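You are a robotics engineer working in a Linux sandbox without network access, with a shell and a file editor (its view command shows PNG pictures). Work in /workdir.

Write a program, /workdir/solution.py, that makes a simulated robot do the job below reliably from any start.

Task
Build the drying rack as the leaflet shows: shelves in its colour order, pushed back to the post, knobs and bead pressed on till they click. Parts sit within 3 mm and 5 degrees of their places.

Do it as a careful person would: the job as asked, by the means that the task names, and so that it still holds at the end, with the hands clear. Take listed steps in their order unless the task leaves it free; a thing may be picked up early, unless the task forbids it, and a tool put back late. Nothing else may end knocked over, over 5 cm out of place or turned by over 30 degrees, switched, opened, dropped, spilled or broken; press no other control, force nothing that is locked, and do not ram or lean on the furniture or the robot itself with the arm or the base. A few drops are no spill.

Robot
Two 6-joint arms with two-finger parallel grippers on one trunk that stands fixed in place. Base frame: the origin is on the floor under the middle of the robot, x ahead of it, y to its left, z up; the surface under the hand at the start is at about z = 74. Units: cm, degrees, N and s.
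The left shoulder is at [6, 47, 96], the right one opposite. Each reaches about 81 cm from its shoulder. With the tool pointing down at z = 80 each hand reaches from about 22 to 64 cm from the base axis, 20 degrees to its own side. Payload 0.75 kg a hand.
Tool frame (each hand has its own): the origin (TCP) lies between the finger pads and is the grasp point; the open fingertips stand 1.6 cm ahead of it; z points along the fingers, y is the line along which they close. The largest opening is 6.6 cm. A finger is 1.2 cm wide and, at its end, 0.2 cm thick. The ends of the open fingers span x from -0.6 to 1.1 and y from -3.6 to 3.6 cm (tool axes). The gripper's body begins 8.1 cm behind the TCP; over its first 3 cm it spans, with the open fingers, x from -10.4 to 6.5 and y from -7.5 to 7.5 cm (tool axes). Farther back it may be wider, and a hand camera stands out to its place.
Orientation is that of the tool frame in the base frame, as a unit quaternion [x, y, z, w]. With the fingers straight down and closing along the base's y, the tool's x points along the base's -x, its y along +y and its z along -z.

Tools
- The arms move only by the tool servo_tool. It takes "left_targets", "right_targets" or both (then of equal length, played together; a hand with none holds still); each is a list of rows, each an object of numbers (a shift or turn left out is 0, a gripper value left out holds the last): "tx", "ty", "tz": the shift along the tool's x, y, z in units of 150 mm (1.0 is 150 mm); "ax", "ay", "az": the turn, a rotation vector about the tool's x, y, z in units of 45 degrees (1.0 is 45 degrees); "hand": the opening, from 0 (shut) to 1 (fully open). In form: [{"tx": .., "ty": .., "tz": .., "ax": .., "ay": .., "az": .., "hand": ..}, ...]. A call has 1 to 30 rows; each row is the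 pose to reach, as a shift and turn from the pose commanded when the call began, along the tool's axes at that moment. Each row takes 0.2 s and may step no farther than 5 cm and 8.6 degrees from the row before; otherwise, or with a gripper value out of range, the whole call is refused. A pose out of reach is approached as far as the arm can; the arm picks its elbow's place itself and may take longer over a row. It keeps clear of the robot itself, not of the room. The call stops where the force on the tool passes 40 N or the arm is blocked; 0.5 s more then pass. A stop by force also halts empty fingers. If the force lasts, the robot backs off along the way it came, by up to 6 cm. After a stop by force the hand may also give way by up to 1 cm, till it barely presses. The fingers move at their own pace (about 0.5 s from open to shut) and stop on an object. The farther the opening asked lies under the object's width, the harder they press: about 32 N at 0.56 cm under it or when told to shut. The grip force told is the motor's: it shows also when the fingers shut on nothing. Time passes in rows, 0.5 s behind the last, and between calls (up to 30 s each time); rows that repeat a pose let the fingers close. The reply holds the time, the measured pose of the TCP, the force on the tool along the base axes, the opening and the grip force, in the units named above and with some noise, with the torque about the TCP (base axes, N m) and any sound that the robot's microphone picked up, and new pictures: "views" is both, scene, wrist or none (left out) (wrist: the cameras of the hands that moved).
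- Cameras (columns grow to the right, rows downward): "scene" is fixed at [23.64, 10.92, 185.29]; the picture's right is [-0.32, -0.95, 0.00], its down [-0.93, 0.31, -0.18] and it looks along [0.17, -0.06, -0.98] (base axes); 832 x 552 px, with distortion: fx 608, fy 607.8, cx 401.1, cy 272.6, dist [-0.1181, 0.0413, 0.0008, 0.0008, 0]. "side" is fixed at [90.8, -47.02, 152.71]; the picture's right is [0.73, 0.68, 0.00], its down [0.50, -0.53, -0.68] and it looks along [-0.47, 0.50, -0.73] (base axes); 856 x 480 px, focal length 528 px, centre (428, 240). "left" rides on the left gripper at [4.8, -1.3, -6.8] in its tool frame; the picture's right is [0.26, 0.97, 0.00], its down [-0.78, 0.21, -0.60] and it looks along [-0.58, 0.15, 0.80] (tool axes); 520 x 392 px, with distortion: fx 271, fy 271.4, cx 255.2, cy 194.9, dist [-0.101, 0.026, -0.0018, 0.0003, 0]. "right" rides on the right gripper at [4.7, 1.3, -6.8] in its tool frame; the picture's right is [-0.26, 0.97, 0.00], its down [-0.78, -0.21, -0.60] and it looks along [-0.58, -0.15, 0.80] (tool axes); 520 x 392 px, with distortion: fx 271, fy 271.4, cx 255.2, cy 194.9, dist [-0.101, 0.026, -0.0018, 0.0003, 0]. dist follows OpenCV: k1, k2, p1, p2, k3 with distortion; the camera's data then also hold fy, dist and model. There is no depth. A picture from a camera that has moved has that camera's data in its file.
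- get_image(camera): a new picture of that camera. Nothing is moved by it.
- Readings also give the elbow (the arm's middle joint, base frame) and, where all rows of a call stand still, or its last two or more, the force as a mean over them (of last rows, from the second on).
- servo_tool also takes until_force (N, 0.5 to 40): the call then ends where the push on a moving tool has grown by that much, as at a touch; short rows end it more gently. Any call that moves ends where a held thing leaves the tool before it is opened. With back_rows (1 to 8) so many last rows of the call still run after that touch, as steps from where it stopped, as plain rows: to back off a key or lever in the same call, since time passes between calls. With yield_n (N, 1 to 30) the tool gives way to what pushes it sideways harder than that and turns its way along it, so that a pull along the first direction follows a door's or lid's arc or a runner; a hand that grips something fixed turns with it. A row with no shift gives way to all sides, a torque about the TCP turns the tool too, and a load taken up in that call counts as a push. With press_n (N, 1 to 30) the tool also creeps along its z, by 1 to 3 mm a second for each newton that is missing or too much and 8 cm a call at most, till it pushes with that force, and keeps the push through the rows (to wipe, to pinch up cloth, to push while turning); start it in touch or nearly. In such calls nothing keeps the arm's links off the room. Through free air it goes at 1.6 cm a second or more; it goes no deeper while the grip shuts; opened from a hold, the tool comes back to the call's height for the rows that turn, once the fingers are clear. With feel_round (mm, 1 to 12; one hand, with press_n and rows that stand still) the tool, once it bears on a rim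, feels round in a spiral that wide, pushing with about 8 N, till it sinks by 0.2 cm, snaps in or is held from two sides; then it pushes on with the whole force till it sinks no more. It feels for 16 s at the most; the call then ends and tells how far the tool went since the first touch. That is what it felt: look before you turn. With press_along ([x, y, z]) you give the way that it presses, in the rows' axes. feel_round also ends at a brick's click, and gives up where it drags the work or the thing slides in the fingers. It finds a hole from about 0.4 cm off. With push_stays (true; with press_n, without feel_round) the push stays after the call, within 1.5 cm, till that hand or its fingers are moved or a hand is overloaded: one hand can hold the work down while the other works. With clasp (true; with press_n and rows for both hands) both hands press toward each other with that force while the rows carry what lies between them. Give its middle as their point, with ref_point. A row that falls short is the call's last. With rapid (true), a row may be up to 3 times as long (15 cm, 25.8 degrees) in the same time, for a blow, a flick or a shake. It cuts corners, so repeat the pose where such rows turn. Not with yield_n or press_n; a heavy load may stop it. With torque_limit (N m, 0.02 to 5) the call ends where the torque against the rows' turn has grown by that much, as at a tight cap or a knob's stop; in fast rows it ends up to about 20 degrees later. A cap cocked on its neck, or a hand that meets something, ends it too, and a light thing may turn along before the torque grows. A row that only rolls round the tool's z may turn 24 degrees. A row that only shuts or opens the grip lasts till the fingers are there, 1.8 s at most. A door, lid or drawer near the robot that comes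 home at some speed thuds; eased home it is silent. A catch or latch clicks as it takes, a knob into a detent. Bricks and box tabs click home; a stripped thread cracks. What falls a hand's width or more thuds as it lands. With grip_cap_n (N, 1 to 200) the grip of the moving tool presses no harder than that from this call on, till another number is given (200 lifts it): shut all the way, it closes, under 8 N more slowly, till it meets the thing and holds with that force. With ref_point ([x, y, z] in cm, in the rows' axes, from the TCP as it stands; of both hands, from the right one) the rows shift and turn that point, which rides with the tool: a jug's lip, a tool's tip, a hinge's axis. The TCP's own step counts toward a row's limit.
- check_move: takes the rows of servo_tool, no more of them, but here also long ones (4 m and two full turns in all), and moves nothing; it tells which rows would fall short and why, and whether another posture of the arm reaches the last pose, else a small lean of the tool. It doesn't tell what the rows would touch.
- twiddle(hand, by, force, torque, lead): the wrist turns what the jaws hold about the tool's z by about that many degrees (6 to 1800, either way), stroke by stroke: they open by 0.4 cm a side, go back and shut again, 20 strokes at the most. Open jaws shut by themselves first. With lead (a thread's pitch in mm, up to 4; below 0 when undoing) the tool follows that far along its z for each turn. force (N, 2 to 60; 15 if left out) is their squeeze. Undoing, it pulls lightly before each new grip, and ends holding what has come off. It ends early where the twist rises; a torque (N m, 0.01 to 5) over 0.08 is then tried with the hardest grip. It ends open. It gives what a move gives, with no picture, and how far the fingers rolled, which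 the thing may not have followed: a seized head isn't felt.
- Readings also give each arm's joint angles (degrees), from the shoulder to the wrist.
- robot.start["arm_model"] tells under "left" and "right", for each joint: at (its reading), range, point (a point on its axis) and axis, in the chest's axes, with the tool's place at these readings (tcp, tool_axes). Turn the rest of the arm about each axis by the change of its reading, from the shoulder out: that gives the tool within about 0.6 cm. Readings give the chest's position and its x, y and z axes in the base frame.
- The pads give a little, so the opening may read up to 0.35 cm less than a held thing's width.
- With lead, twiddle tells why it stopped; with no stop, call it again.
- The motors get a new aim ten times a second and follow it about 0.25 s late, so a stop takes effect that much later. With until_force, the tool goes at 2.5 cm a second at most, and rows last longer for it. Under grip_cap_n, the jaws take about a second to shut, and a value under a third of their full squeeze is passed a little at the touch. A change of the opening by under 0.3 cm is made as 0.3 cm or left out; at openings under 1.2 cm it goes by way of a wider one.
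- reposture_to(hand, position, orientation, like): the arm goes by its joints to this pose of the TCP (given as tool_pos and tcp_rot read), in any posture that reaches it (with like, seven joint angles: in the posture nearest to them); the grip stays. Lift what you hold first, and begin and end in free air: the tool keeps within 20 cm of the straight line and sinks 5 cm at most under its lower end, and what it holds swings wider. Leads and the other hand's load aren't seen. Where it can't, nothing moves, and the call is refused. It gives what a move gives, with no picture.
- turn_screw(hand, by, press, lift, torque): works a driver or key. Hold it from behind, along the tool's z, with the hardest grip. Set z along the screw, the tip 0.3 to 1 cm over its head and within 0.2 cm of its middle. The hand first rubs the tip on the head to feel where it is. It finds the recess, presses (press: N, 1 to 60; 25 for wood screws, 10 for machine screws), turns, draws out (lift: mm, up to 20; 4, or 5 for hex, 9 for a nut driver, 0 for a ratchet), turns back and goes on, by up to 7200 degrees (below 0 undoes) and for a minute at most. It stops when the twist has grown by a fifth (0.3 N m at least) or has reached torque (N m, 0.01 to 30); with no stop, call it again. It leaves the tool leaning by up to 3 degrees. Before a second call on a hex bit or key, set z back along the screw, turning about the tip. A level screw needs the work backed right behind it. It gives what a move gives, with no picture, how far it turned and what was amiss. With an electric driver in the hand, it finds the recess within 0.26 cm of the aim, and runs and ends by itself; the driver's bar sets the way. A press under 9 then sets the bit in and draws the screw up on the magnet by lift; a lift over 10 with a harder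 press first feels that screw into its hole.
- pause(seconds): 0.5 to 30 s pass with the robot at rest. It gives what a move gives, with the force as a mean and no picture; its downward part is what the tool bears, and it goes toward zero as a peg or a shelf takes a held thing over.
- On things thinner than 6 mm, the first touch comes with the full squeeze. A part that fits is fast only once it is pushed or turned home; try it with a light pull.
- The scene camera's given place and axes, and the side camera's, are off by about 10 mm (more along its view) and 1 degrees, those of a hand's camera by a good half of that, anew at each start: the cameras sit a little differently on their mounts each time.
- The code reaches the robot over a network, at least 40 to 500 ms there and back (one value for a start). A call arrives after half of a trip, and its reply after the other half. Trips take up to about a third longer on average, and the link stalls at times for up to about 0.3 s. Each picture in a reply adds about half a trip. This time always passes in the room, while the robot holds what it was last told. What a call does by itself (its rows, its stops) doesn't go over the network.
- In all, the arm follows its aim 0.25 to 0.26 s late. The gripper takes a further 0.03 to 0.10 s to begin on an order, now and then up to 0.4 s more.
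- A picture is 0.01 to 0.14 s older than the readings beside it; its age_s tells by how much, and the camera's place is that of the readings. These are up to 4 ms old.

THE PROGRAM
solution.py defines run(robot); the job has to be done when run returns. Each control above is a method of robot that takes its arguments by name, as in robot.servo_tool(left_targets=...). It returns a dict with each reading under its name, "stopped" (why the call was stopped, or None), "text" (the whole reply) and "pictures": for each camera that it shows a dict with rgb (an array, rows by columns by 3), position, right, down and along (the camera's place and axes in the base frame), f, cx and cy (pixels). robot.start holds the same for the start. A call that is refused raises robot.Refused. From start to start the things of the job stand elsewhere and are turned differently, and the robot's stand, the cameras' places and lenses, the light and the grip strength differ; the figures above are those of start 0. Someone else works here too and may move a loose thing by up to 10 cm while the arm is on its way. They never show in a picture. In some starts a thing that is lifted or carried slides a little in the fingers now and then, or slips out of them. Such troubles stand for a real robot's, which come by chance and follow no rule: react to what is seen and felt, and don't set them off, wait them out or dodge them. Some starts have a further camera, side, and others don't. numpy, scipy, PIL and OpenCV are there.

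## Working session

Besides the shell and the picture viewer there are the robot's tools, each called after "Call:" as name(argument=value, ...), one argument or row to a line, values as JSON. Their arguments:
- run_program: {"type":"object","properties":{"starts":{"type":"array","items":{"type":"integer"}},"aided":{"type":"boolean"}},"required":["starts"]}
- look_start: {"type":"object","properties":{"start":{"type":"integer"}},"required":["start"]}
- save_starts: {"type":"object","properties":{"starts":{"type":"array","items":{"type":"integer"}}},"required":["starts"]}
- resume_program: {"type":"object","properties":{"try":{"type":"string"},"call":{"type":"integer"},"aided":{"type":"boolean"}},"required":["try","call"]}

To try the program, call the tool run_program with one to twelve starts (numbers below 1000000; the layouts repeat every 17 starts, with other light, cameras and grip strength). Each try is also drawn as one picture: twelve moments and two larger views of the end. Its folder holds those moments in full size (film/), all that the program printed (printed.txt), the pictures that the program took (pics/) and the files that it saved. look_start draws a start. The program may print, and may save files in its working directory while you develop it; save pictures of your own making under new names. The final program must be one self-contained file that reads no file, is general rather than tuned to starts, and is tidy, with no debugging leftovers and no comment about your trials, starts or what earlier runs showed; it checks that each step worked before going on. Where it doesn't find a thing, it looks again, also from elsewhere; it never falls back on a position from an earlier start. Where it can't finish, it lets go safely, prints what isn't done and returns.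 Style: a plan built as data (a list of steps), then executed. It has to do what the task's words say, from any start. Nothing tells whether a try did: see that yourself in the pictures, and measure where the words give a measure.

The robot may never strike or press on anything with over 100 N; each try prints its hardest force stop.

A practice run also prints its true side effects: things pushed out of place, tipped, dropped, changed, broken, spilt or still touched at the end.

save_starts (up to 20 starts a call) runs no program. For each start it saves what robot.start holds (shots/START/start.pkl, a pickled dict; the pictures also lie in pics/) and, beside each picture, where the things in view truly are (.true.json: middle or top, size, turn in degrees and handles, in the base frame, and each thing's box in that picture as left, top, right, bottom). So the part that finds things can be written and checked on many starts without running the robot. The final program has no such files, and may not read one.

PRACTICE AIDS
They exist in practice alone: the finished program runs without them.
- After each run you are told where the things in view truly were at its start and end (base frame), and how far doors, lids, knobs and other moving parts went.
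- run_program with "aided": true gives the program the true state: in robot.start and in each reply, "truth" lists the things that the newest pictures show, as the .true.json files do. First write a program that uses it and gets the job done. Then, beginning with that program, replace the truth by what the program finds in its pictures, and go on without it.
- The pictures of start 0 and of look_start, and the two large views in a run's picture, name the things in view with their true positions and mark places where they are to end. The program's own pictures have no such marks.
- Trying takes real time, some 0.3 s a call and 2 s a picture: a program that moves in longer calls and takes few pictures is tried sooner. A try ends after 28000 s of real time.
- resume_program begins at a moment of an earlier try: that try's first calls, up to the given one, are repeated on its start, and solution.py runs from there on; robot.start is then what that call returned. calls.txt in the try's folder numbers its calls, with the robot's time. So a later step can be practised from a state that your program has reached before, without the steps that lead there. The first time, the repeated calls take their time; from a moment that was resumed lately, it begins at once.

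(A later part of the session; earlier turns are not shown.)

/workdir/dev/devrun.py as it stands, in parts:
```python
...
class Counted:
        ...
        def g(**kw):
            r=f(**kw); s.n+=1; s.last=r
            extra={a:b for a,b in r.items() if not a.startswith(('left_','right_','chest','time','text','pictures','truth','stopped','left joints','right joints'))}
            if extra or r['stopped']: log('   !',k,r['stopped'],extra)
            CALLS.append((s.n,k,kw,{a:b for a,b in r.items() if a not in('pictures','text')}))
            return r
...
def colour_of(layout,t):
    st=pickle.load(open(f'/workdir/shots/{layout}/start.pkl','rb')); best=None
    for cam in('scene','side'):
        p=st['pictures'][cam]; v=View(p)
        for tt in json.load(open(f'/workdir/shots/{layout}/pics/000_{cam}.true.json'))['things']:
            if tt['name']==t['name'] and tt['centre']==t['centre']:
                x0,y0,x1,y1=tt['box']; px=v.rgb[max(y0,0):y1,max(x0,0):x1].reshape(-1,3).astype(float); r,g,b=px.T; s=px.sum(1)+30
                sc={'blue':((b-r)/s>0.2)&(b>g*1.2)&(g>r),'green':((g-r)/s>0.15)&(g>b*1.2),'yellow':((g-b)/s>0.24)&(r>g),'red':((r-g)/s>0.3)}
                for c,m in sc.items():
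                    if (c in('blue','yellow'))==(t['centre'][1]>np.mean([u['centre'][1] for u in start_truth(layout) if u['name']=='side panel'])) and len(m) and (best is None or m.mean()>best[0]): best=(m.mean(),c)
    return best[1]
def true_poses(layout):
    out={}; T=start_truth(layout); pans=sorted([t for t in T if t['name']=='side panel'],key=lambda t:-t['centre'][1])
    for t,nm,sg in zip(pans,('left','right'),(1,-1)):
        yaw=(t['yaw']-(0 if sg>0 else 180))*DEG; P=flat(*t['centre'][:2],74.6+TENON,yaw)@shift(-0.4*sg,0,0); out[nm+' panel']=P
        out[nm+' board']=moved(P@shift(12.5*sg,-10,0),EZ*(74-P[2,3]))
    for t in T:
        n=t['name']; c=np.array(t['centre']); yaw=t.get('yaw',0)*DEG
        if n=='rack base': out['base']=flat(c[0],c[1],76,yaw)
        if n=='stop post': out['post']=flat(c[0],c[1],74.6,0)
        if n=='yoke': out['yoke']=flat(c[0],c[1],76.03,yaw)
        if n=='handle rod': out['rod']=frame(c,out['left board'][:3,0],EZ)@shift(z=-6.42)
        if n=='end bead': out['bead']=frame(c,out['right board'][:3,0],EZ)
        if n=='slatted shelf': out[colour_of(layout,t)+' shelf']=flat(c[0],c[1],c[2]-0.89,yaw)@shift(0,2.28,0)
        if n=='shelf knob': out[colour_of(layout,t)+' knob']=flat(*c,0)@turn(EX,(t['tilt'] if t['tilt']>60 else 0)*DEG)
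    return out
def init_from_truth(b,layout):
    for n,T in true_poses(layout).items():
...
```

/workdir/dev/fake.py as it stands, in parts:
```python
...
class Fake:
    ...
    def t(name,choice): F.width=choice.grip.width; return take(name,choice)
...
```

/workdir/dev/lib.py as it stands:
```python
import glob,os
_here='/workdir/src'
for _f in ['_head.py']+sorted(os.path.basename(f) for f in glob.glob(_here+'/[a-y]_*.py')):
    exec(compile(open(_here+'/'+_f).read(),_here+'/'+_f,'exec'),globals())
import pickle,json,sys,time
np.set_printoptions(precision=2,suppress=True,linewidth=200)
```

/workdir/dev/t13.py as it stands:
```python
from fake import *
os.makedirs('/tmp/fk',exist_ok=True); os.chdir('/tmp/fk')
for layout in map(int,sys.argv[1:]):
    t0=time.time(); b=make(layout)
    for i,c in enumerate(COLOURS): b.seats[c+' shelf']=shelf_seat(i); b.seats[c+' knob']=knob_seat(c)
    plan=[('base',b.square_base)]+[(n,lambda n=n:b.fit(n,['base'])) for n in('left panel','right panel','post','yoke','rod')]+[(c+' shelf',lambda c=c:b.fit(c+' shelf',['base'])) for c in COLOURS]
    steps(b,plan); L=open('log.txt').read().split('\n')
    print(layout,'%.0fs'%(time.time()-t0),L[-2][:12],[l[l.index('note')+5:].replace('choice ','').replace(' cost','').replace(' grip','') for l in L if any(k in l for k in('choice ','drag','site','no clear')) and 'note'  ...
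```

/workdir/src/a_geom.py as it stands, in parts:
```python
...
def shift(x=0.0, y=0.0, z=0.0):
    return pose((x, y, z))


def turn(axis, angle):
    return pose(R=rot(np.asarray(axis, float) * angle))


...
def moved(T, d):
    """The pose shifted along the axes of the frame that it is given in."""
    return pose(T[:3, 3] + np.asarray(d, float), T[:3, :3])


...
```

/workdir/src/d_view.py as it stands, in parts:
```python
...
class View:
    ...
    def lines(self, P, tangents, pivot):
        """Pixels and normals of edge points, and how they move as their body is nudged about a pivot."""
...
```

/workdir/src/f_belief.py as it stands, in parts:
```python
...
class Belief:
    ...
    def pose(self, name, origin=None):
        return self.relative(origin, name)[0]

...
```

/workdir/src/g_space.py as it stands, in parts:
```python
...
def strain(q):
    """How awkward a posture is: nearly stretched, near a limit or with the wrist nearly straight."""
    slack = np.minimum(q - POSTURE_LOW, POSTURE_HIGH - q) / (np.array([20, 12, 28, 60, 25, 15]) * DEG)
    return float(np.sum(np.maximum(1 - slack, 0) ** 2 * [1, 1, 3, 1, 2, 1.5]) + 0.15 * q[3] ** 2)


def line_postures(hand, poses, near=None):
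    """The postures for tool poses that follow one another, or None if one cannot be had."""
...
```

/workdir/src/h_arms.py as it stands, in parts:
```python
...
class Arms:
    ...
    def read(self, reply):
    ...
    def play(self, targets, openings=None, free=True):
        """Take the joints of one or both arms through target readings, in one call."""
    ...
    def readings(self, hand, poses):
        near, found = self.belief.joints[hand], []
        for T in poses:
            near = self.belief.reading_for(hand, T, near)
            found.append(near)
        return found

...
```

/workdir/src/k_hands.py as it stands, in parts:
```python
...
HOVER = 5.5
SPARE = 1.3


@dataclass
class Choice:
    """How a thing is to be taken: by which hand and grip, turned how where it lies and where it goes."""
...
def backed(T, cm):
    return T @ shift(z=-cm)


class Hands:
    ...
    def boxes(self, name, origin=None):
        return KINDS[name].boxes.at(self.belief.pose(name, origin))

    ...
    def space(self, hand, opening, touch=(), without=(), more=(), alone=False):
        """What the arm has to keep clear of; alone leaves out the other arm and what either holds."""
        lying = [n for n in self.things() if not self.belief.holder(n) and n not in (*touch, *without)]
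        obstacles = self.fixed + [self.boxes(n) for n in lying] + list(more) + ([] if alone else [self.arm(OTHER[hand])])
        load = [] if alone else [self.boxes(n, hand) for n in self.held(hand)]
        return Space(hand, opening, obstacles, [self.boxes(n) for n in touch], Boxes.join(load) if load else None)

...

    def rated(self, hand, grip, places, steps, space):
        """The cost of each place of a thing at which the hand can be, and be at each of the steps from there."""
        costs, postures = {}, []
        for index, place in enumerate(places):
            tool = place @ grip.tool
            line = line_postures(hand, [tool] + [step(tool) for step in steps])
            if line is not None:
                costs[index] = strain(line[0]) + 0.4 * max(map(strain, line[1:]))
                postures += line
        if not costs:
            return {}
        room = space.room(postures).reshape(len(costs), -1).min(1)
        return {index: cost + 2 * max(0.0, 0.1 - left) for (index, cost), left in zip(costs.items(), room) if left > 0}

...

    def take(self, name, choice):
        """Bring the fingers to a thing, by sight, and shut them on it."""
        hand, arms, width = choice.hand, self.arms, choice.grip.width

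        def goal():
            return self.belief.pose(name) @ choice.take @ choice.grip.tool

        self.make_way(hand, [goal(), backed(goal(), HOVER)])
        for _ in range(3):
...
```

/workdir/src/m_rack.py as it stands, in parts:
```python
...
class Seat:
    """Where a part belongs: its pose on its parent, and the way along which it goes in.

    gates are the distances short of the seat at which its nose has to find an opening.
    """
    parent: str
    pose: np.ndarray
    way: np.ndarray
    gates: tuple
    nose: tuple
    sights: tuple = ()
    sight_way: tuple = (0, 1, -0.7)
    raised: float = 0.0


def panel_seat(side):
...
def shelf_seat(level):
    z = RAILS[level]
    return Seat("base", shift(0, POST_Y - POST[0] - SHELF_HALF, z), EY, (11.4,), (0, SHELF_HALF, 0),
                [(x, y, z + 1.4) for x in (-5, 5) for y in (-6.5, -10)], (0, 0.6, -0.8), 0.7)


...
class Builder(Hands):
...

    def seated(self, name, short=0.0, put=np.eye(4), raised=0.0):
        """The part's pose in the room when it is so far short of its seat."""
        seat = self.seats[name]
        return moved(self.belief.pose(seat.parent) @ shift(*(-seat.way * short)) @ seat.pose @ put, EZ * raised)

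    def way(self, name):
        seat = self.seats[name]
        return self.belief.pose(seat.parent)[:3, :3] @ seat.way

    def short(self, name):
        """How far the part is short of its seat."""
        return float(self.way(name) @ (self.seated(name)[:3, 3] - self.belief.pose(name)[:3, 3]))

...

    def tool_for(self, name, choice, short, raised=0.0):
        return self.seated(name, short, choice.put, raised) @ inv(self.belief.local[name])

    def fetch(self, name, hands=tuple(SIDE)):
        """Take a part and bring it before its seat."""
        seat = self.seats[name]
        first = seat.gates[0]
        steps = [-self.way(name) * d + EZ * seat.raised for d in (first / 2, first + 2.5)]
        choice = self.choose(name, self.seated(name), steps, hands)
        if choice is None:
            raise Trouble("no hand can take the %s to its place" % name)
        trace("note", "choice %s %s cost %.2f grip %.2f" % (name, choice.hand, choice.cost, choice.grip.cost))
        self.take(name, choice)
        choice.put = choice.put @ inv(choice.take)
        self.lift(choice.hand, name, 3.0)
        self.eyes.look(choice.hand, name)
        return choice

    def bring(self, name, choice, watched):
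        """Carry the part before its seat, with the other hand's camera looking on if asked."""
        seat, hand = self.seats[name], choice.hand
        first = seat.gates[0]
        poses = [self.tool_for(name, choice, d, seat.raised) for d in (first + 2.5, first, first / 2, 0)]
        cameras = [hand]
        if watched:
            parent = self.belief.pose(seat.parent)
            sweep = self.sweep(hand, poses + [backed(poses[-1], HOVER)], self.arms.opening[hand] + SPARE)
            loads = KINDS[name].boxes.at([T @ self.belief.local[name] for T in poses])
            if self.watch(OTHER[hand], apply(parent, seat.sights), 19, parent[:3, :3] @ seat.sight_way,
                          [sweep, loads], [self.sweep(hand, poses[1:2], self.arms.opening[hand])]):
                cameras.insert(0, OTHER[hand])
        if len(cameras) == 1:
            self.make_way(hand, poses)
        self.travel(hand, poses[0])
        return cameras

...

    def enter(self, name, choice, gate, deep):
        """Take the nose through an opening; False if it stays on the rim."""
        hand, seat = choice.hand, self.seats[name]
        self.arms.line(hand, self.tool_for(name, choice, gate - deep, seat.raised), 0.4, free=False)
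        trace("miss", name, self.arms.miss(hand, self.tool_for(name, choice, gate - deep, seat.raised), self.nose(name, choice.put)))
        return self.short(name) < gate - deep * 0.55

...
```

```bash
cd /workdir && python - <<'E'
p='dev/devrun.py'; s=open(p).read()
s=s.replace("if tt['name']==t['name'] and tt['centre']==t['centre']:","if tt['name']==t['name'] and tt['centre']==t['centre'] and 'box' in tt:")
s=s.replace("    return best[1]\n","    return best[1] if best else '?'\n")
s=s.replace("    return out\ndef init","    for kind in(' shelf',' knob'):\n        if '?'+kind in out: out[[c+kind for c in COLOURS if c+kind not in out][0]]=out.pop('?'+kind)\n    return out\ndef init")
open(p,'w').write(s)
p='src/k_hands.py'; s=open(p).read()
a=s.index('    def rated('); b=s.index('    def take(')
s=s[:a]+'''    def rated(self, hand, lines, space):
        """The cost of each line of tool poses that the arm can follow, by its number."""
        costs, postures = {}, []
        for index, poses in lines.items():
            line = line_postures(hand, poses)
            if line is not None:
                costs[index] = strain(line[0]) + 0.4 * max(map(strain, line[1:])) + 6 * abs(poses[0][2, 1])
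                postures += line
        if not costs:
            return {}
        room = space.room(postures).reshape(len(costs), -1).min(1)
        return {index: cost + 2 * max(0.0, 0.1 - left) for (index, cost), left in zip(costs.items(), room) if left > 0}

    def choose(self, name, path, hands=tuple(SIDE)):
        """The best way to take a thing so that it can be put at path[0], coming by the other poses."""
        kind, now, choices = KINDS[name], self.belief.pose(name), []
        for hand in hands:
            opening = min(OPEN, max(g.width for g in kind.grips) + SPARE)
            here = self.space(hand, opening, touch=[name], alone=True)
            there = self.space(hand, opening, without=[name], alone=True)
            there.all = Boxes.join([there.all, kind.boxes.at(path[0])])
            for grip in kind.grips:
                holds = dict(enumerate(t @ grip.tool for t in kind.turns))
                takes = self.rated(hand, {i: [now @ T, backed(now @ T, HOVER), moved(now @ T, EZ * LIFT)]
                                          for i, T in holds.items() if abs((now @ T)[2, 1]) < 0.5}, here)
                puts = takes and self.rated(hand, {i: [P @ T for P in path] + [backed(path[0] @ T, HOVER * 0.7)]
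                                                   for i, T in holds.items() if abs((path[0] @ T)[2, 1]) < 0.5}, there)
                if puts:
                    i, j = min(takes, key=takes.get), min(puts, key=puts.get)
                    choices.append(Choice(hand, grip, kind.turns[i], kind.turns[j] @ inv(kind.turns[i]),
                                          grip.cost + 0.6 * takes[i] + puts[j]))
        return min(choices, key=lambda choice: choice.cost, default=None)

'''+s[b:]
s=s.replace("SPARE = 1.3\n","SPARE = 1.3\nLIFT = 3.0\n")
open(p,'w').write(s)
p='src/m_rack.py'; s=open(p).read()
s=s.replace('''    raised: float = 0.0

''','''    slides: bool = False

    def before(self, short):
        """The part's pose on its parent so far short of the seat; what slides in is held up, with its nose down."""
        T = shift(*(-self.way * short)) @ self.pose
        if self.slides:
            nose = shift(*self.nose)
            T = moved(T, EZ * min(0.55, short)) @ nose @ turn(EX, -min(6.0, short) * DEG) @ inv(nose)
        return T

''')
s=s.replace("(0, 0.6, -0.8), 0.7)","(0, 0.6, -0.8), True)")
s=s.replace('''    def seated(self, name, short=0.0, put=np.eye(4), raised=0.0):''','''    def seated(self, name, short=0.0, put=np.eye(4)):''')
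s=s.replace("moved(self.belief.pose(seat.parent) @ shift(*(-seat.way * short)) @ seat.pose @ put, EZ * raised)","self.belief.pose(seat.parent) @ seat.before(short) @ put")
s=s.replace("short, raised=0.0):\n        return self.seated(name, short, choice.put, raised)","short):\n        return self.seated(name, short, choice.put)")
s=s.replace('''        steps = [-self.way(name) * d + EZ * seat.raised for d in (first / 2, first + 2.5)]
        choice = self.choose(name, self.seated(name), steps, hands)''','''        choice = self.choose(name, [self.seated(name, d) for d in (0, first / 3, first / 1.5, first + 2.5)], hands)''')
s=s.replace("        choice.put = choice.put @ inv(choice.take)\n","").replace("name, 3.0)\n        self.eyes","name, LIFT)\n        self.eyes").replace(", seat.raised)",")")
s=s.replace('''        self.arms.line(hand, self.tool_for(name, choice, 0.3), 1.0, free=False)
''','''        self.slide(name, choice, 0.4)
''')
s=s.replace('''    def enter(self''','''    def slide(self, name, choice, short):
        """Take the part along its way in."""
        hand, now = choice.hand, self.short(name)
        count = int(abs(now - short) / 0.8) + 1
        poses = [self.tool_for(name, choice, d) for d in np.linspace(now, short, count + 1)[1:]]
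        self.arms.play({hand: self.arms.readings(hand, poses)}, free=False)

    def enter(self''')
s=s.replace("        self.arms.line(hand, self.tool_for(name, choice, short + 0.8), 1.5)\n","        self.slide(name, choice, short + 0.8)\n")
open(p,'w').write(s)
E
cd dev && python t13.py 0 1 2 3 4 5 6 7 8 9 10 11 12 13 14 15 16 2>&1 | sed "s/'//g; s/ panel / /g; s/ shelf / /g; s/left left/lp L/; s/right right/rp R/; s/ left/ L/g; s/ right/ R/g; s/ 0\.\([0-9]\)[0-9]/ .\1/g"
```

```text
failed blue Trouble(no hand can take the blue to its place)
0 3s  [site [41.    0.   -1.57], drag L 23/23 .0, lp L .0 .0, rp R .0 .0, post L .8 .7, yoke R .2 .2, rod L .0 .0] []
failed blue Trouble(no hand can take the blue to its place)
1 4s  [site [41.    2.5  -1.57], drag L 25/39 .4, drag L 14/14 .0, lp L .0 .0, rp R .0 .0, post L .1 .1, yoke R .3 .2, rod L .1 .0] []
failed blue Trouble(no hand can take the blue to its place)
2 4s  [site [41.    3.   -1.57], drag L 27/27 .0, lp L .0 .0, rp R .0 .0, post L .1 .1, yoke R .4 .2, rod L .1 .0] []
failed green Trouble(no clear way for the R arm)
3 7s  [site [47.    9.5  -1.48], drag L 30/30 .1, lp L .0 .0, rp R 1.10 .7, post L .1 .1, yoke R 3.00 1.59, rod L .0 .0, no clear way for the R arm, no clear way for the R arm, blue L 1.64 .1, green R 1.53 .7] []
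failed blue Trouble(no hand can take the blue to its place)
4 4s  [site [43.    3.5  -1.48], drag L 24/24 .0, lp L .0 .0, rp R .2 .2, post L .2 .1, yoke R .5 .4, rod L .0 .0] []
failed blue Trouble(no hand can take the blue to its place)
5 4s  [site [41.   -5.   -1.57], drag R 8/8 .0, lp L .2 .2, rp R .0 .0, post L 1.46 1.01, yoke R .0 .0, rod L .1 .0] []
6 7s  216  316.6  [site [42.   -5.5  -1.57], drag R 22/22 .0, lp L .2 .2, rp R .0 .0, post L 2.71 1.01, yoke R .0 .0, rod L .2 .0, blue L .4 .1, green R .1 .1, yellow L .4 .1, red R .0 .0] []
failed blue Trouble(no hand can take the blue to its place)
7 4s  [site [45.   -0.5  -1.66], drag R 9/9 .1, lp L .1 .0, rp R .0 .0, post L 2.84 1.01, yoke R .3 .2, rod L .0 .0] []
failed blue Trouble(no hand can take the blue to its place)
8 5s  [site [41.    3.   -1.57], drag L 25/25 .0, lp L .0 .0, rp R .0 .0, post L .1 .1, yoke R .4 .2, rod L .1 .0] []
failed blue Trouble(no hand can take the blue to its place)
9 5s  [site [41.    0.   -1.57], drag R 23/23 .1, lp L .0 .0, rp R .0 .0, post L .8 .7, yoke R .2 .2, rod L .0 .0] []
failed blue Trouble(no hand can take the blue to its place)
10 4s  [site [41.   -1.5  -1.57], drag R 26/26 .4, lp L .0 .0, rp R .0 .0, post L .8 .7, yoke R .1 .0, rod L .1 .0] []
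failed blue Trouble(no hand can take the blue to its place)
11 3s  [site [41.    3.   -1.57], drag L 26/26 .1, lp L .0 .0, rp R .0 .0, post L .1 .1, yoke R .4 .2, rod L .1 .0] []
failed blue Trouble(no hand can take the blue to its place)
12 3s  [site [41.    0.   -1.57], drag R 13/13 .1, lp L .0 .0, rp R .0 .0, post L .8 .7, yoke R .2 .2, rod L .0 .0] []
failed blue Trouble(no hand can take the blue to its place)
13 3s  [site [41.    0.   -1.57], drag R 9/9 .1, lp L .0 .0, rp R .0 .0, post L .8 .7, yoke R .2 .2, rod L .0 .0] []
failed blue Trouble(no hand can take the blue to its place)
14 3s  [site [41.   -4.   -1.57], drag R 23/23 .1, lp L .1 .0, rp R .0 .0, post L 1.18 1.01, yoke R .0 .0, rod L .1 .0] []
failed blue Trouble(no hand can take the blue to its place)
15 5s  [site [41.    0.   -1.57], drag R 8/8 .0, lp L .0 .0, rp R .0 .0, post L .8 .7, yoke R .2 .2, rod L .0 .0] []
failed blue Trouble(no hand can take the blue to its place)
16 4s  [site [41.    0.   -1.57], drag R 20/20 .0, lp L .0 .0, rp R .0 .0, post L .8 .7, yoke R .2 .2, rod L .0 .0] []
```

```bash
cd /workdir; ls; wc -l src/* dev/*.py
```

```text
dev
pics
runs
shots
solution.py
src
start0
v
     8 src/_head.py
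   183 src/a_geom.py
   186 src/b_shape.py
    59 src/c_hand.py
   241 src/d_view.py
   146 src/e_parts.py
   138 src/f_belief.py
   122 src/g_space.py
   166 src/h_arms.py
    83 src/i_eyes.py
   231 src/k_hands.py
   279 src/m_rack.py
    41 dev/ba.py
    53 dev/ba2.py
    29 dev/ba3.py
    46 dev/cad.py
    85 dev/devrun.py
    37 dev/fake.py
    71 dev/fing.py
     6 dev/lib.py
    14 dev/mont.py
    16 dev/t1.py
    29 dev/t10.py
    20 dev/t11.py
    13 dev/t12.py
     8 dev/t13.py
    12 dev/t2.py
    14 dev/t3.py
    18 dev/t4.py
    20 dev/t5.py
    10 dev/t6.py
    26 dev/t7.py
    11 dev/t8.py
    37 dev/t9.py
    58 dev/x2.py
    11 dev/x3.py
    39 dev/xbot.py
  2566 total
```

```bash
cd /workdir; cat src/_head.py src/a_geom.py src/b_shape.py src/c_hand.py
```

```text
import math
from dataclasses import dataclass

import cv2
import numpy as np
from scipy.sparse.csgraph import dijkstra
from scipy.spatial import ConvexHull
from scipy.spatial.transform import Rotation
# ---------------------------------------------------------------- geometry
# Lengths are in cm, angles in radians; a pose is a 4 x 4 matrix.

EX, EY, EZ = np.eye(3)
DEG = np.pi / 180


def unit(v):
    v = np.asarray(v, float)
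    return v / np.linalg.norm(v, axis=-1, keepdims=True)


def norm(v):
    return float(np.linalg.norm(v))


def wrap(a):
    return (a + np.pi) % (2 * np.pi) - np.pi


def skew(v):
    return np.array([[0, -v[2], v[1]], [v[2], 0, -v[0]], [-v[1], v[0], 0.0]])


def rot(w):
    """Rotation matrix of a rotation vector."""
    return cv2.Rodrigues(np.asarray(w, float))[0]


def rotvec(R):
    return Rotation.from_matrix(R).as_rotvec()


def pose(p=(0, 0, 0), R=None):
    T = np.eye(4)
    T[:3, 3] = p
    if R is not None:
        T[:3, :3] = R
    return T


def shift(x=0.0, y=0.0, z=0.0):
    return pose((x, y, z))


def turn(axis, angle):
    return pose(R=rot(np.asarray(axis, float) * angle))


def inv(T):
    return pose(-T[:3, :3].T @ T[:3, 3], T[:3, :3].T)


def apply(T, points):
    return np.asarray(points, float) @ T[:3, :3].T + T[:3, 3]


def moved(T, d):
    """The pose shifted along the axes of the frame that it is given in."""
    return pose(T[:3, 3] + np.asarray(d, float), T[:3, :3])


def frame(p, z, y):
    """The pose at p whose z axis is z and whose y axis is nearest to y."""
    z = unit(z)
    y = unit(np.asarray(y, float) - z * np.dot(y, z))
    return pose(p, np.c_[np.cross(y, z), y, z])


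def flat(x, y, z, yaw):
    return pose((x, y, z), rot(EZ * yaw))


def yaw_of(T):
    return float(np.arctan2(T[1, 0], T[0, 0]))


def heading(angle):
    return np.array([np.cos(angle), np.sin(angle), 0.0])


def gap(A, B):
    """Distance and angle between two poses."""
    return norm(A[:3, 3] - B[:3, 3]), norm(rotvec(A[:3, :3].T @ B[:3, :3]))


def blend(A, B, t):
    """The pose a share t of the way from A to B."""
    R = A[:3, :3] @ rot(rotvec(A[:3, :3].T @ B[:3, :3]) * t)
    return pose(A[:3, 3] + (B[:3, 3] - A[:3, 3]) * t, R)


def nudge(T, d):
    """The pose shifted by d[:3] and turned about its own origin by d[3:]."""
    return pose(T[:3, 3] + d[:3], rot(d[3:]) @ T[:3, :3])


def offset(A, B):
    """The six numbers that nudge A to B."""
    return np.r_[B[:3, 3] - A[:3, 3], rotvec(B[:3, :3] @ A[:3, :3].T)]


# -------------------------------------------------------------- kinematics

SIDE = {"left": 1, "right": -1}
OTHER = {"left": "right", "right": "left"}
UPPER_ARM = np.array([6.0, 0.0, 30.0])
FOREARM = 30.0
HAND_LENGTH = 19.97
JOINT_LOW = np.array([-175, -104, 2, -175, -105, -175]) * DEG
JOINT_HIGH = np.array([175, 70, 178, 175, 126, 175]) * DEG


def shoulder(hand):
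    return np.array([6.0, 47.0 * SIDE[hand], 96.0])


def about_y(a):
    c, s = math.cos(a), math.sin(a)
    return np.array([[c, 0, s], [0, 1, 0], [-s, 0, c]])


def about_z(a):
    c, s = math.cos(a), math.sin(a)
    return np.array([[c, -s, 0], [s, c, 0], [0, 0, 1]])


def chain(hand, q):
    """Tool pose, and a point on and the direction of each joint's axis."""
    p0 = shoulder(hand)
    R0 = about_z(q[0])
    R1 = R0 @ about_y(q[1])
    elbow = p0 + R1 @ UPPER_ARM
    R2 = R1 @ about_y(q[2])
    wrist = elbow + R2[:, 2] * FOREARM
    R3 = R2 @ about_z(q[3])
    R5 = R3 @ about_y(q[4]) @ about_z(q[5])
    points = np.array([p0, p0, elbow, wrist, wrist, wrist])
    axes = np.array([EZ, R0[:, 1], R0[:, 1], R2[:, 2], R3[:, 1], R5[:, 2]])
    return pose(wrist + R5[:, 2] * HAND_LENGTH, R5), points, axes


def forward(hand, q):
    return chain(hand, q)[0]


def jacobian(hand, q):
    """Shift and turn of the tool for each joint's turn."""
    T, points, axes = chain(hand, q)
    return np.r_[np.cross(axes, T[:3, 3] - points).T, axes.T]


def inverse(hand, T, near=None):
    """Joint angles for a tool pose with the elbow up, or None if out of reach."""
    w = T[:3, 3] - T[:3, 2] * HAND_LENGTH - shoulder(hand)
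    upper, bend = math.hypot(UPPER_ARM[0], UPPER_ARM[2]), math.atan2(UPPER_ARM[0], UPPER_ARM[2])
    out = math.hypot(w[0], w[1])
    c = (out * out + w[2] * w[2] - upper * upper - FOREARM ** 2) / (2 * upper * FOREARM)
    if abs(c) > 1:
        return None
    knee = math.acos(c)
    lift = math.atan2(out, w[2]) - math.atan2(FOREARM * math.sin(knee), upper + FOREARM * c)
    q = np.array([math.atan2(w[1], w[0]), lift - bend, knee + bend, 0, 0, 0])
    W = (about_z(q[0]) @ about_y(q[1] + q[2])).T @ T[:3, :3]
    q[3] = math.atan2(W[1, 2], W[0, 2])
    q[4] = math.acos(min(1.0, max(-1.0, W[2, 2])))
    q[5] = math.atan2(W[2, 1], -W[2, 0])
    if near is not None:
        if abs(wrap(q[3] - near[3])) > np.pi / 2 and near[4] < 0.5:
            q[3:] = q[3] + np.pi, -q[4], q[5] + np.pi
        q[[3, 5]] = near[[3, 5]] + wrap(q[[3, 5]] - near[[3, 5]])
    return q


def joints_of(reply, hand):
    """The joint readings, with the same sense of turning for both arms."""
    a = np.array(reply[hand + "_joint angles"]) * DEG
    s = -SIDE[hand]
    return np.array([s * a[0], a[1], a[3], s * a[4], a[5], s * a[6]])


def tool_of(reply, hand):
    return pose(reply[hand + "_tool_pos"], Rotation.from_quat(reply[hand + "_tcp_rot"]).as_matrix())
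# ------------------------------------------------------------------ shapes

EDGE_STEP = 0.12


class Solid:
    """A convex body, given by its corners."""

    def __init__(self, corners, smooth=False):
        self.corners = np.asarray(corners, float)
        hull = ConvexHull(self.corners)
        planes = hull.equations[np.unique(hull.equations.round(4), axis=0, return_index=True)[1]]
        self.normals, self.offsets = planes[:, :3], planes[:, 3]
        self.centre = self.corners.mean(0)
        self.radius = np.linalg.norm(self.corners - self.centre, axis=1).max()
        self.smooth = smooth

    def depth(self, points):
        """How far points lie outside the nearest face plane; below 0 inside."""
        return (points @ self.normals.T + self.offsets).max(-1)

    def lines(self):
        """The pairs of corners that bound its sharp edges."""
        on = np.abs(self.corners @ self.normals.T + self.offsets) < 2e-3
        count = len(self.corners)
        for i in range(count if not self.smooth else 0):
            for j in range(i):
                shared = self.normals[on[i] & on[j]]
                if len(shared) > 1 and (shared @ shared.T).min() < 0.9:
                    yield self.corners[i], self.corners[j]

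    def blocks(self, eye, points, margin):
        """Which of the sight lines from the eye to the points pass through it."""
        at_eye = self.normals @ eye + self.offsets - margin
        rate = (points - eye) @ self.normals.T
        rate = np.where(np.abs(rate) < 1e-9, 1e-9, rate)
        t = -at_eye / rate
        enter = np.where(rate < 0, t, 0).max(1)
        leave = np.where(rate > 0, t, 1).min(1)
        return np.maximum(enter, 0) < np.minimum(leave, 1)


def box(x0, x1, y0, y1, z0, z1):
    return Solid([(x, y, z) for x in (x0, x1) for y in (y0, y1) for z in (z0, z1)])


def drum(radius, z0, z1, x=0.0, y=0.0):
    """A cylinder along z."""
    a = np.arange(12) * np.pi / 6
    solid = Solid([(x + radius * np.cos(t), y + radius * np.sin(t), z) for t in a for z in (z0, z1)], True)
    solid.drum = (radius, z0, z1, x, y)
    return solid


class Shape:
    """A rigid thing: its convex bodies, and points along the edges that pictures show."""

    def __init__(self, solids, rims=(), lines=(), blank=(), bevel=0.0):
        self.solids = list(solids) + list(blank)
        points, tangents = [], []
        for a, b in [line for s in solids for line in s.lines()]:
            p, t = self.spread(a, b)
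            keep = self.is_edge(p, t[0])
            points.append(p[keep])
            tangents.append(t[keep])
        for a, b in lines:
            p, t = self.spread(np.array(a, float), np.array(b, float))
            points.append(p)
            tangents.append(t)
        self.drums = [s.drum for s in solids if s.smooth]
        ends = [((x, y, z + way * bevel * 0.3), EZ, r - bevel * 0.3)
                for r, z0, z1, x, y in self.drums for z, way in ((z0, 1), (z1, -1))]
        for centre, axis, radius in list(rims) + ends:
            u = unit(np.cross(axis, EY))
            v = np.cross(axis, u)
            a = np.linspace(0, 2 * np.pi, int(2 * np.pi * radius / EDGE_STEP * 1.5 + 0.37), endpoint=False)[:, None]
            points.append(np.add(centre, radius * (np.cos(a) * u + np.sin(a) * v)))
            tangents.append(np.cos(a) * v - np.sin(a) * u)
        self.points, self.tangents = np.concatenate(points), np.concatenate(tangents)
        self.corners = np.concatenate([s.corners for s in self.solids])
        self.centre = (self.corners.min(0) + self.corners.max(0)) / 2
        self.radius = np.linalg.norm(self.corners - self.centre, axis=1).max()
        self.slack = 0.025 + bevel * 0.5

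    @staticmethod
    def spread(a, b):
        n = max(1, int(norm(b - a) / EDGE_STEP + 0.37))
        return a + (b - a) * ((np.arange(n) + 0.5) / n)[:, None], np.tile(unit(b - a), (n, 1))

    def is_edge(self, points, tangent):
        """False where a line lies inside the thing or within one of its faces."""
        u = unit(np.cross(tangent, [0.31, 0.53, 0.79]))
        a = (np.arange(16) * np.pi / 8)[:, None]
        ring = points[:, None] + 0.03 * (np.cos(a) * u + np.sin(a) * np.cross(tangent, u))
        inside = (self.depth(ring) < 3e-3).sum(1)
        return (inside < 8) | ((inside > 10) & (inside < 16))

    def depth(self, points):
        return np.min([s.depth(points) for s in self.solids], axis=0)

    def outline(self, eye):
        """Edge points and their tangents, with the flanks of cylinders as the eye sees them."""
        points, tangents = [self.points], [self.tangents]
        for r, z0, z1, x, y in self.drums:
            d = eye[:2] - (x, y)
            if norm(d) > r * 1.05:
                for way in (-1, 1):
                    a = math.atan2(d[1], d[0]) + way * math.acos(r / norm(d))
                    foot = np.array([x, y, 0]) + r * heading(a)
                    p, t = self.spread(foot + EZ * z0, foot + EZ * z1)
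                    points.append(p)
                    tangents.append(t)
        return np.concatenate(points), np.concatenate(tangents)

    def hides(self, eye, points, margin):
        """Which points it hides from the eye, all in its own frame."""
        hidden = np.zeros(len(points), bool)
        way = points - eye
        length = np.linalg.norm(way, axis=1)
        for s in self.solids:
            along = np.clip(way @ (s.centre - eye) / length, 0, length)
            near = np.linalg.norm(eye + way * (along / length)[:, None] - s.centre, axis=1) < s.radius + margin + 0.1
            near &= ~hidden
            if near.any():
                hidden[near] = s.blocks(eye, points[near], margin)
        return hidden


class Boxes:
    """A set of boxes, each with its own axes and a margin to be kept around it."""

    def __init__(self, centres, axes, halves, margins):
        self.centres, self.axes, self.halves, self.margins = centres, axes, halves, margins

    @staticmethod
    def of(*spans, margin=0.0):
        """Boxes along the axes, each given as x0, x1, y0, y1, z0, z1."""
        spans = np.array(spans, float).reshape(-1, 3, 2)
        return Boxes(spans.mean(2), np.tile(np.eye(3), (len(spans), 1, 1)),
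                     np.abs(spans[..., 1] - spans[..., 0]) / 2, np.full(len(spans), margin))

    @staticmethod
    def join(sets):
        sets = [Boxes.of()] + list(sets)
        return Boxes(*[np.concatenate([getattr(s, key) for s in sets])
                       for key in ("centres", "axes", "halves", "margins")])

    def at(self, poses):
        """The boxes at one pose, or at each of several poses."""
        poses = np.reshape(poses, (-1, 4, 4))
        centres = self.centres @ poses[:, :3, :3].transpose(0, 2, 1) + poses[:, None, :3, 3]
        axes = poses[:, None, :3, :3] @ self.axes
        return Boxes(centres.reshape(-1, 3), axes.reshape(-1, 3, 3),
                     np.tile(self.halves, (len(poses), 1)), np.tile(self.margins, len(poses)))

    def room(self, others, enough=3.0):
        """For each box, how far it is clear of the others beyond the margins, up to enough."""
        result = np.full(len(self.centres), enough)
        if not len(others.centres) or not len(result):
            return result
        local = (self.centres[None] - others.centres[:, None]) @ others.axes
        far = np.linalg.norm(np.maximum(np.abs(local) - others.halves[:, None], 0), axis=2)
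        reach = np.linalg.norm(self.halves, axis=1) + self.margins + enough
        j, i = np.nonzero(far < reach + others.margins[:, None])
        a, b, t = others.halves[j], self.halves[i], local[j, i]
        R = others.axes[j].transpose(0, 2, 1) @ self.axes[i]
        size = np.abs(R)
        faces = np.maximum((np.abs(t) - a - np.einsum("nij,nj->ni", size, b)).max(1, initial=-99),
                           (np.abs(np.einsum("ni,nij->nj", t, R)) - b
                            - np.einsum("ni,nij->nj", a, size)).max(1, initial=-99))
        p, q = [1, 2, 0], [2, 0, 1]
        edges = (np.abs(t[:, q, None] * R[:, p] - t[:, p, None] * R[:, q])
                 - a[:, p, None] * size[:, q] - a[:, q, None] * size[:, p]
                 - b[:, None, p] * size[:, :, q] - b[:, None, q] * size[:, :, p])
        sine = np.sqrt(np.maximum(1 - R * R, 1e-9))
        edges = np.where(sine > 0.02, edges / sine, -99).max((1, 2), initial=-99)
        np.minimum.at(result, i, np.maximum(faces, edges) - self.margins[i] - others.margins[j])
        return result

    def hides(self, eye, points, margin=0.0):
        """Which of the points lie behind a box as seen from the eye."""
        start = (eye - self.centres)[:, None] @ self.axes
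        way = (points - eye) @ self.axes
        way = np.where(np.abs(way) < 1e-9, 1e-9, way)
        ends = np.array([(side * (self.halves[:, None] + margin) - start) / way for side in (-1, 1)])
        return (np.maximum(ends.min(0).max(2), 0) < np.minimum(ends.max(0).min(2), 1)).any(0)
# ---------------------------------------------------------------- the hand

OPEN = 6.6
TIP = 1.6
CAMERA_MOUNT = {
    "left": pose([4.77, -1.27, -6.85], rot(np.array([-31.0, -23.97, 72.43]) * DEG)),
    "right": pose([4.79, 1.18, -6.88], rot(np.array([-25.55, -33.43, 100.75]) * DEG)),
}


def finger_point(way, back, edge, outer=0):
    """A point of a shut finger, so far back from its tip, on its -x (0) or +x (1) edge."""
    x = (-0.11 - 0.365 * back, 0.87 + 0.198 * back)[edge]
    return x, way * (0.102 * back + outer * (0.2 + 0.336 * back)), TIP - back


def finger_shape(way):
    wedge = Solid([finger_point(way, b, e, o) for b in (0, 8) for e in (0, 1) for o in (0, 1)], True)
    knuckle = Solid([(x, way * y, z) for x, z in ((1.6, -2.7), (2.3, -3.3), (2.65, -4.2), (2.65, -7), (0, -7))
                     for y in (0.6, 3.0)], True)
    shape = Shape([], lines=[(finger_point(way, 0.15, 0), finger_point(way, 5, 0)),
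                             (finger_point(way, 0.15, 1, 1), finger_point(way, 3, 1, 1))]
                  + [(finger_point(way, 0, 0), finger_point(way, 0, 1))] * 2, blank=[wedge, knuckle])
    return shape


FINGERS = {way: finger_shape(way) for way in (-1, 1)}


def finger_screens(mount, opening):
    """The fingers as they stand before a hand's camera."""
    return [(FINGERS[way], inv(mount) @ shift(y=way * opening / 2), 0.12) for way in (-1, 1)]


def finger_boxes(opening):
    spans = []
    for near, far in ((0, 0.4), (0.4, 0.9), (0.9, 1.6), (1.6, 2.8), (2.8, 4.4), (4.4, 6.5), (6.5, 9.7)):
        low, high = finger_point(1, far, 0)[0], 2.65 if far > 4.5 else finger_point(1, far, 1)[0]
        inner, outer = finger_point(1, near, 0)[1], min(finger_point(1, far, 0, 1)[1], 3.6)
        spans += [(low, high, way * (opening / 2 + inner), way * (opening / 2 + outer), TIP - far, TIP - near)
                  for way in (-1, 1)]
    return Boxes.of(*spans)


HAND_BODY = Boxes.of((-3.5, 3.5, -7.5, 7.5, -11.5, -8.1), (3.0, 6.5, -2.5, 2.5, -9.5, -6.4),
                     (-11.0, -3.0, -2.6, 2.6, -15.0, -8.1), (-3.3, 3.3, -3.6, 3.6, -23.0, -11.5), margin=0.5)


def link_boxes(hand, postures):
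    """The upper arm and the forearm in each of the postures."""
    centres, axes = [], []
    for q in postures:
        _, points, directions = chain(hand, q)
        for a, b in ((points[1], points[2]), (points[2], points[3])):
            along = (b - a) / norm(b - a)
            centres.append((a + b) / 2)
            axes.append(np.array([skew(directions[1]) @ along, directions[1], along]).T)
    halves = np.tile([[4.5, 4.5, 18.5], [3.2, 3.5, 17.5]], (len(postures), 1))
    return Boxes(np.array(centres), np.array(axes), halves, np.full(len(centres), 1.0))
```

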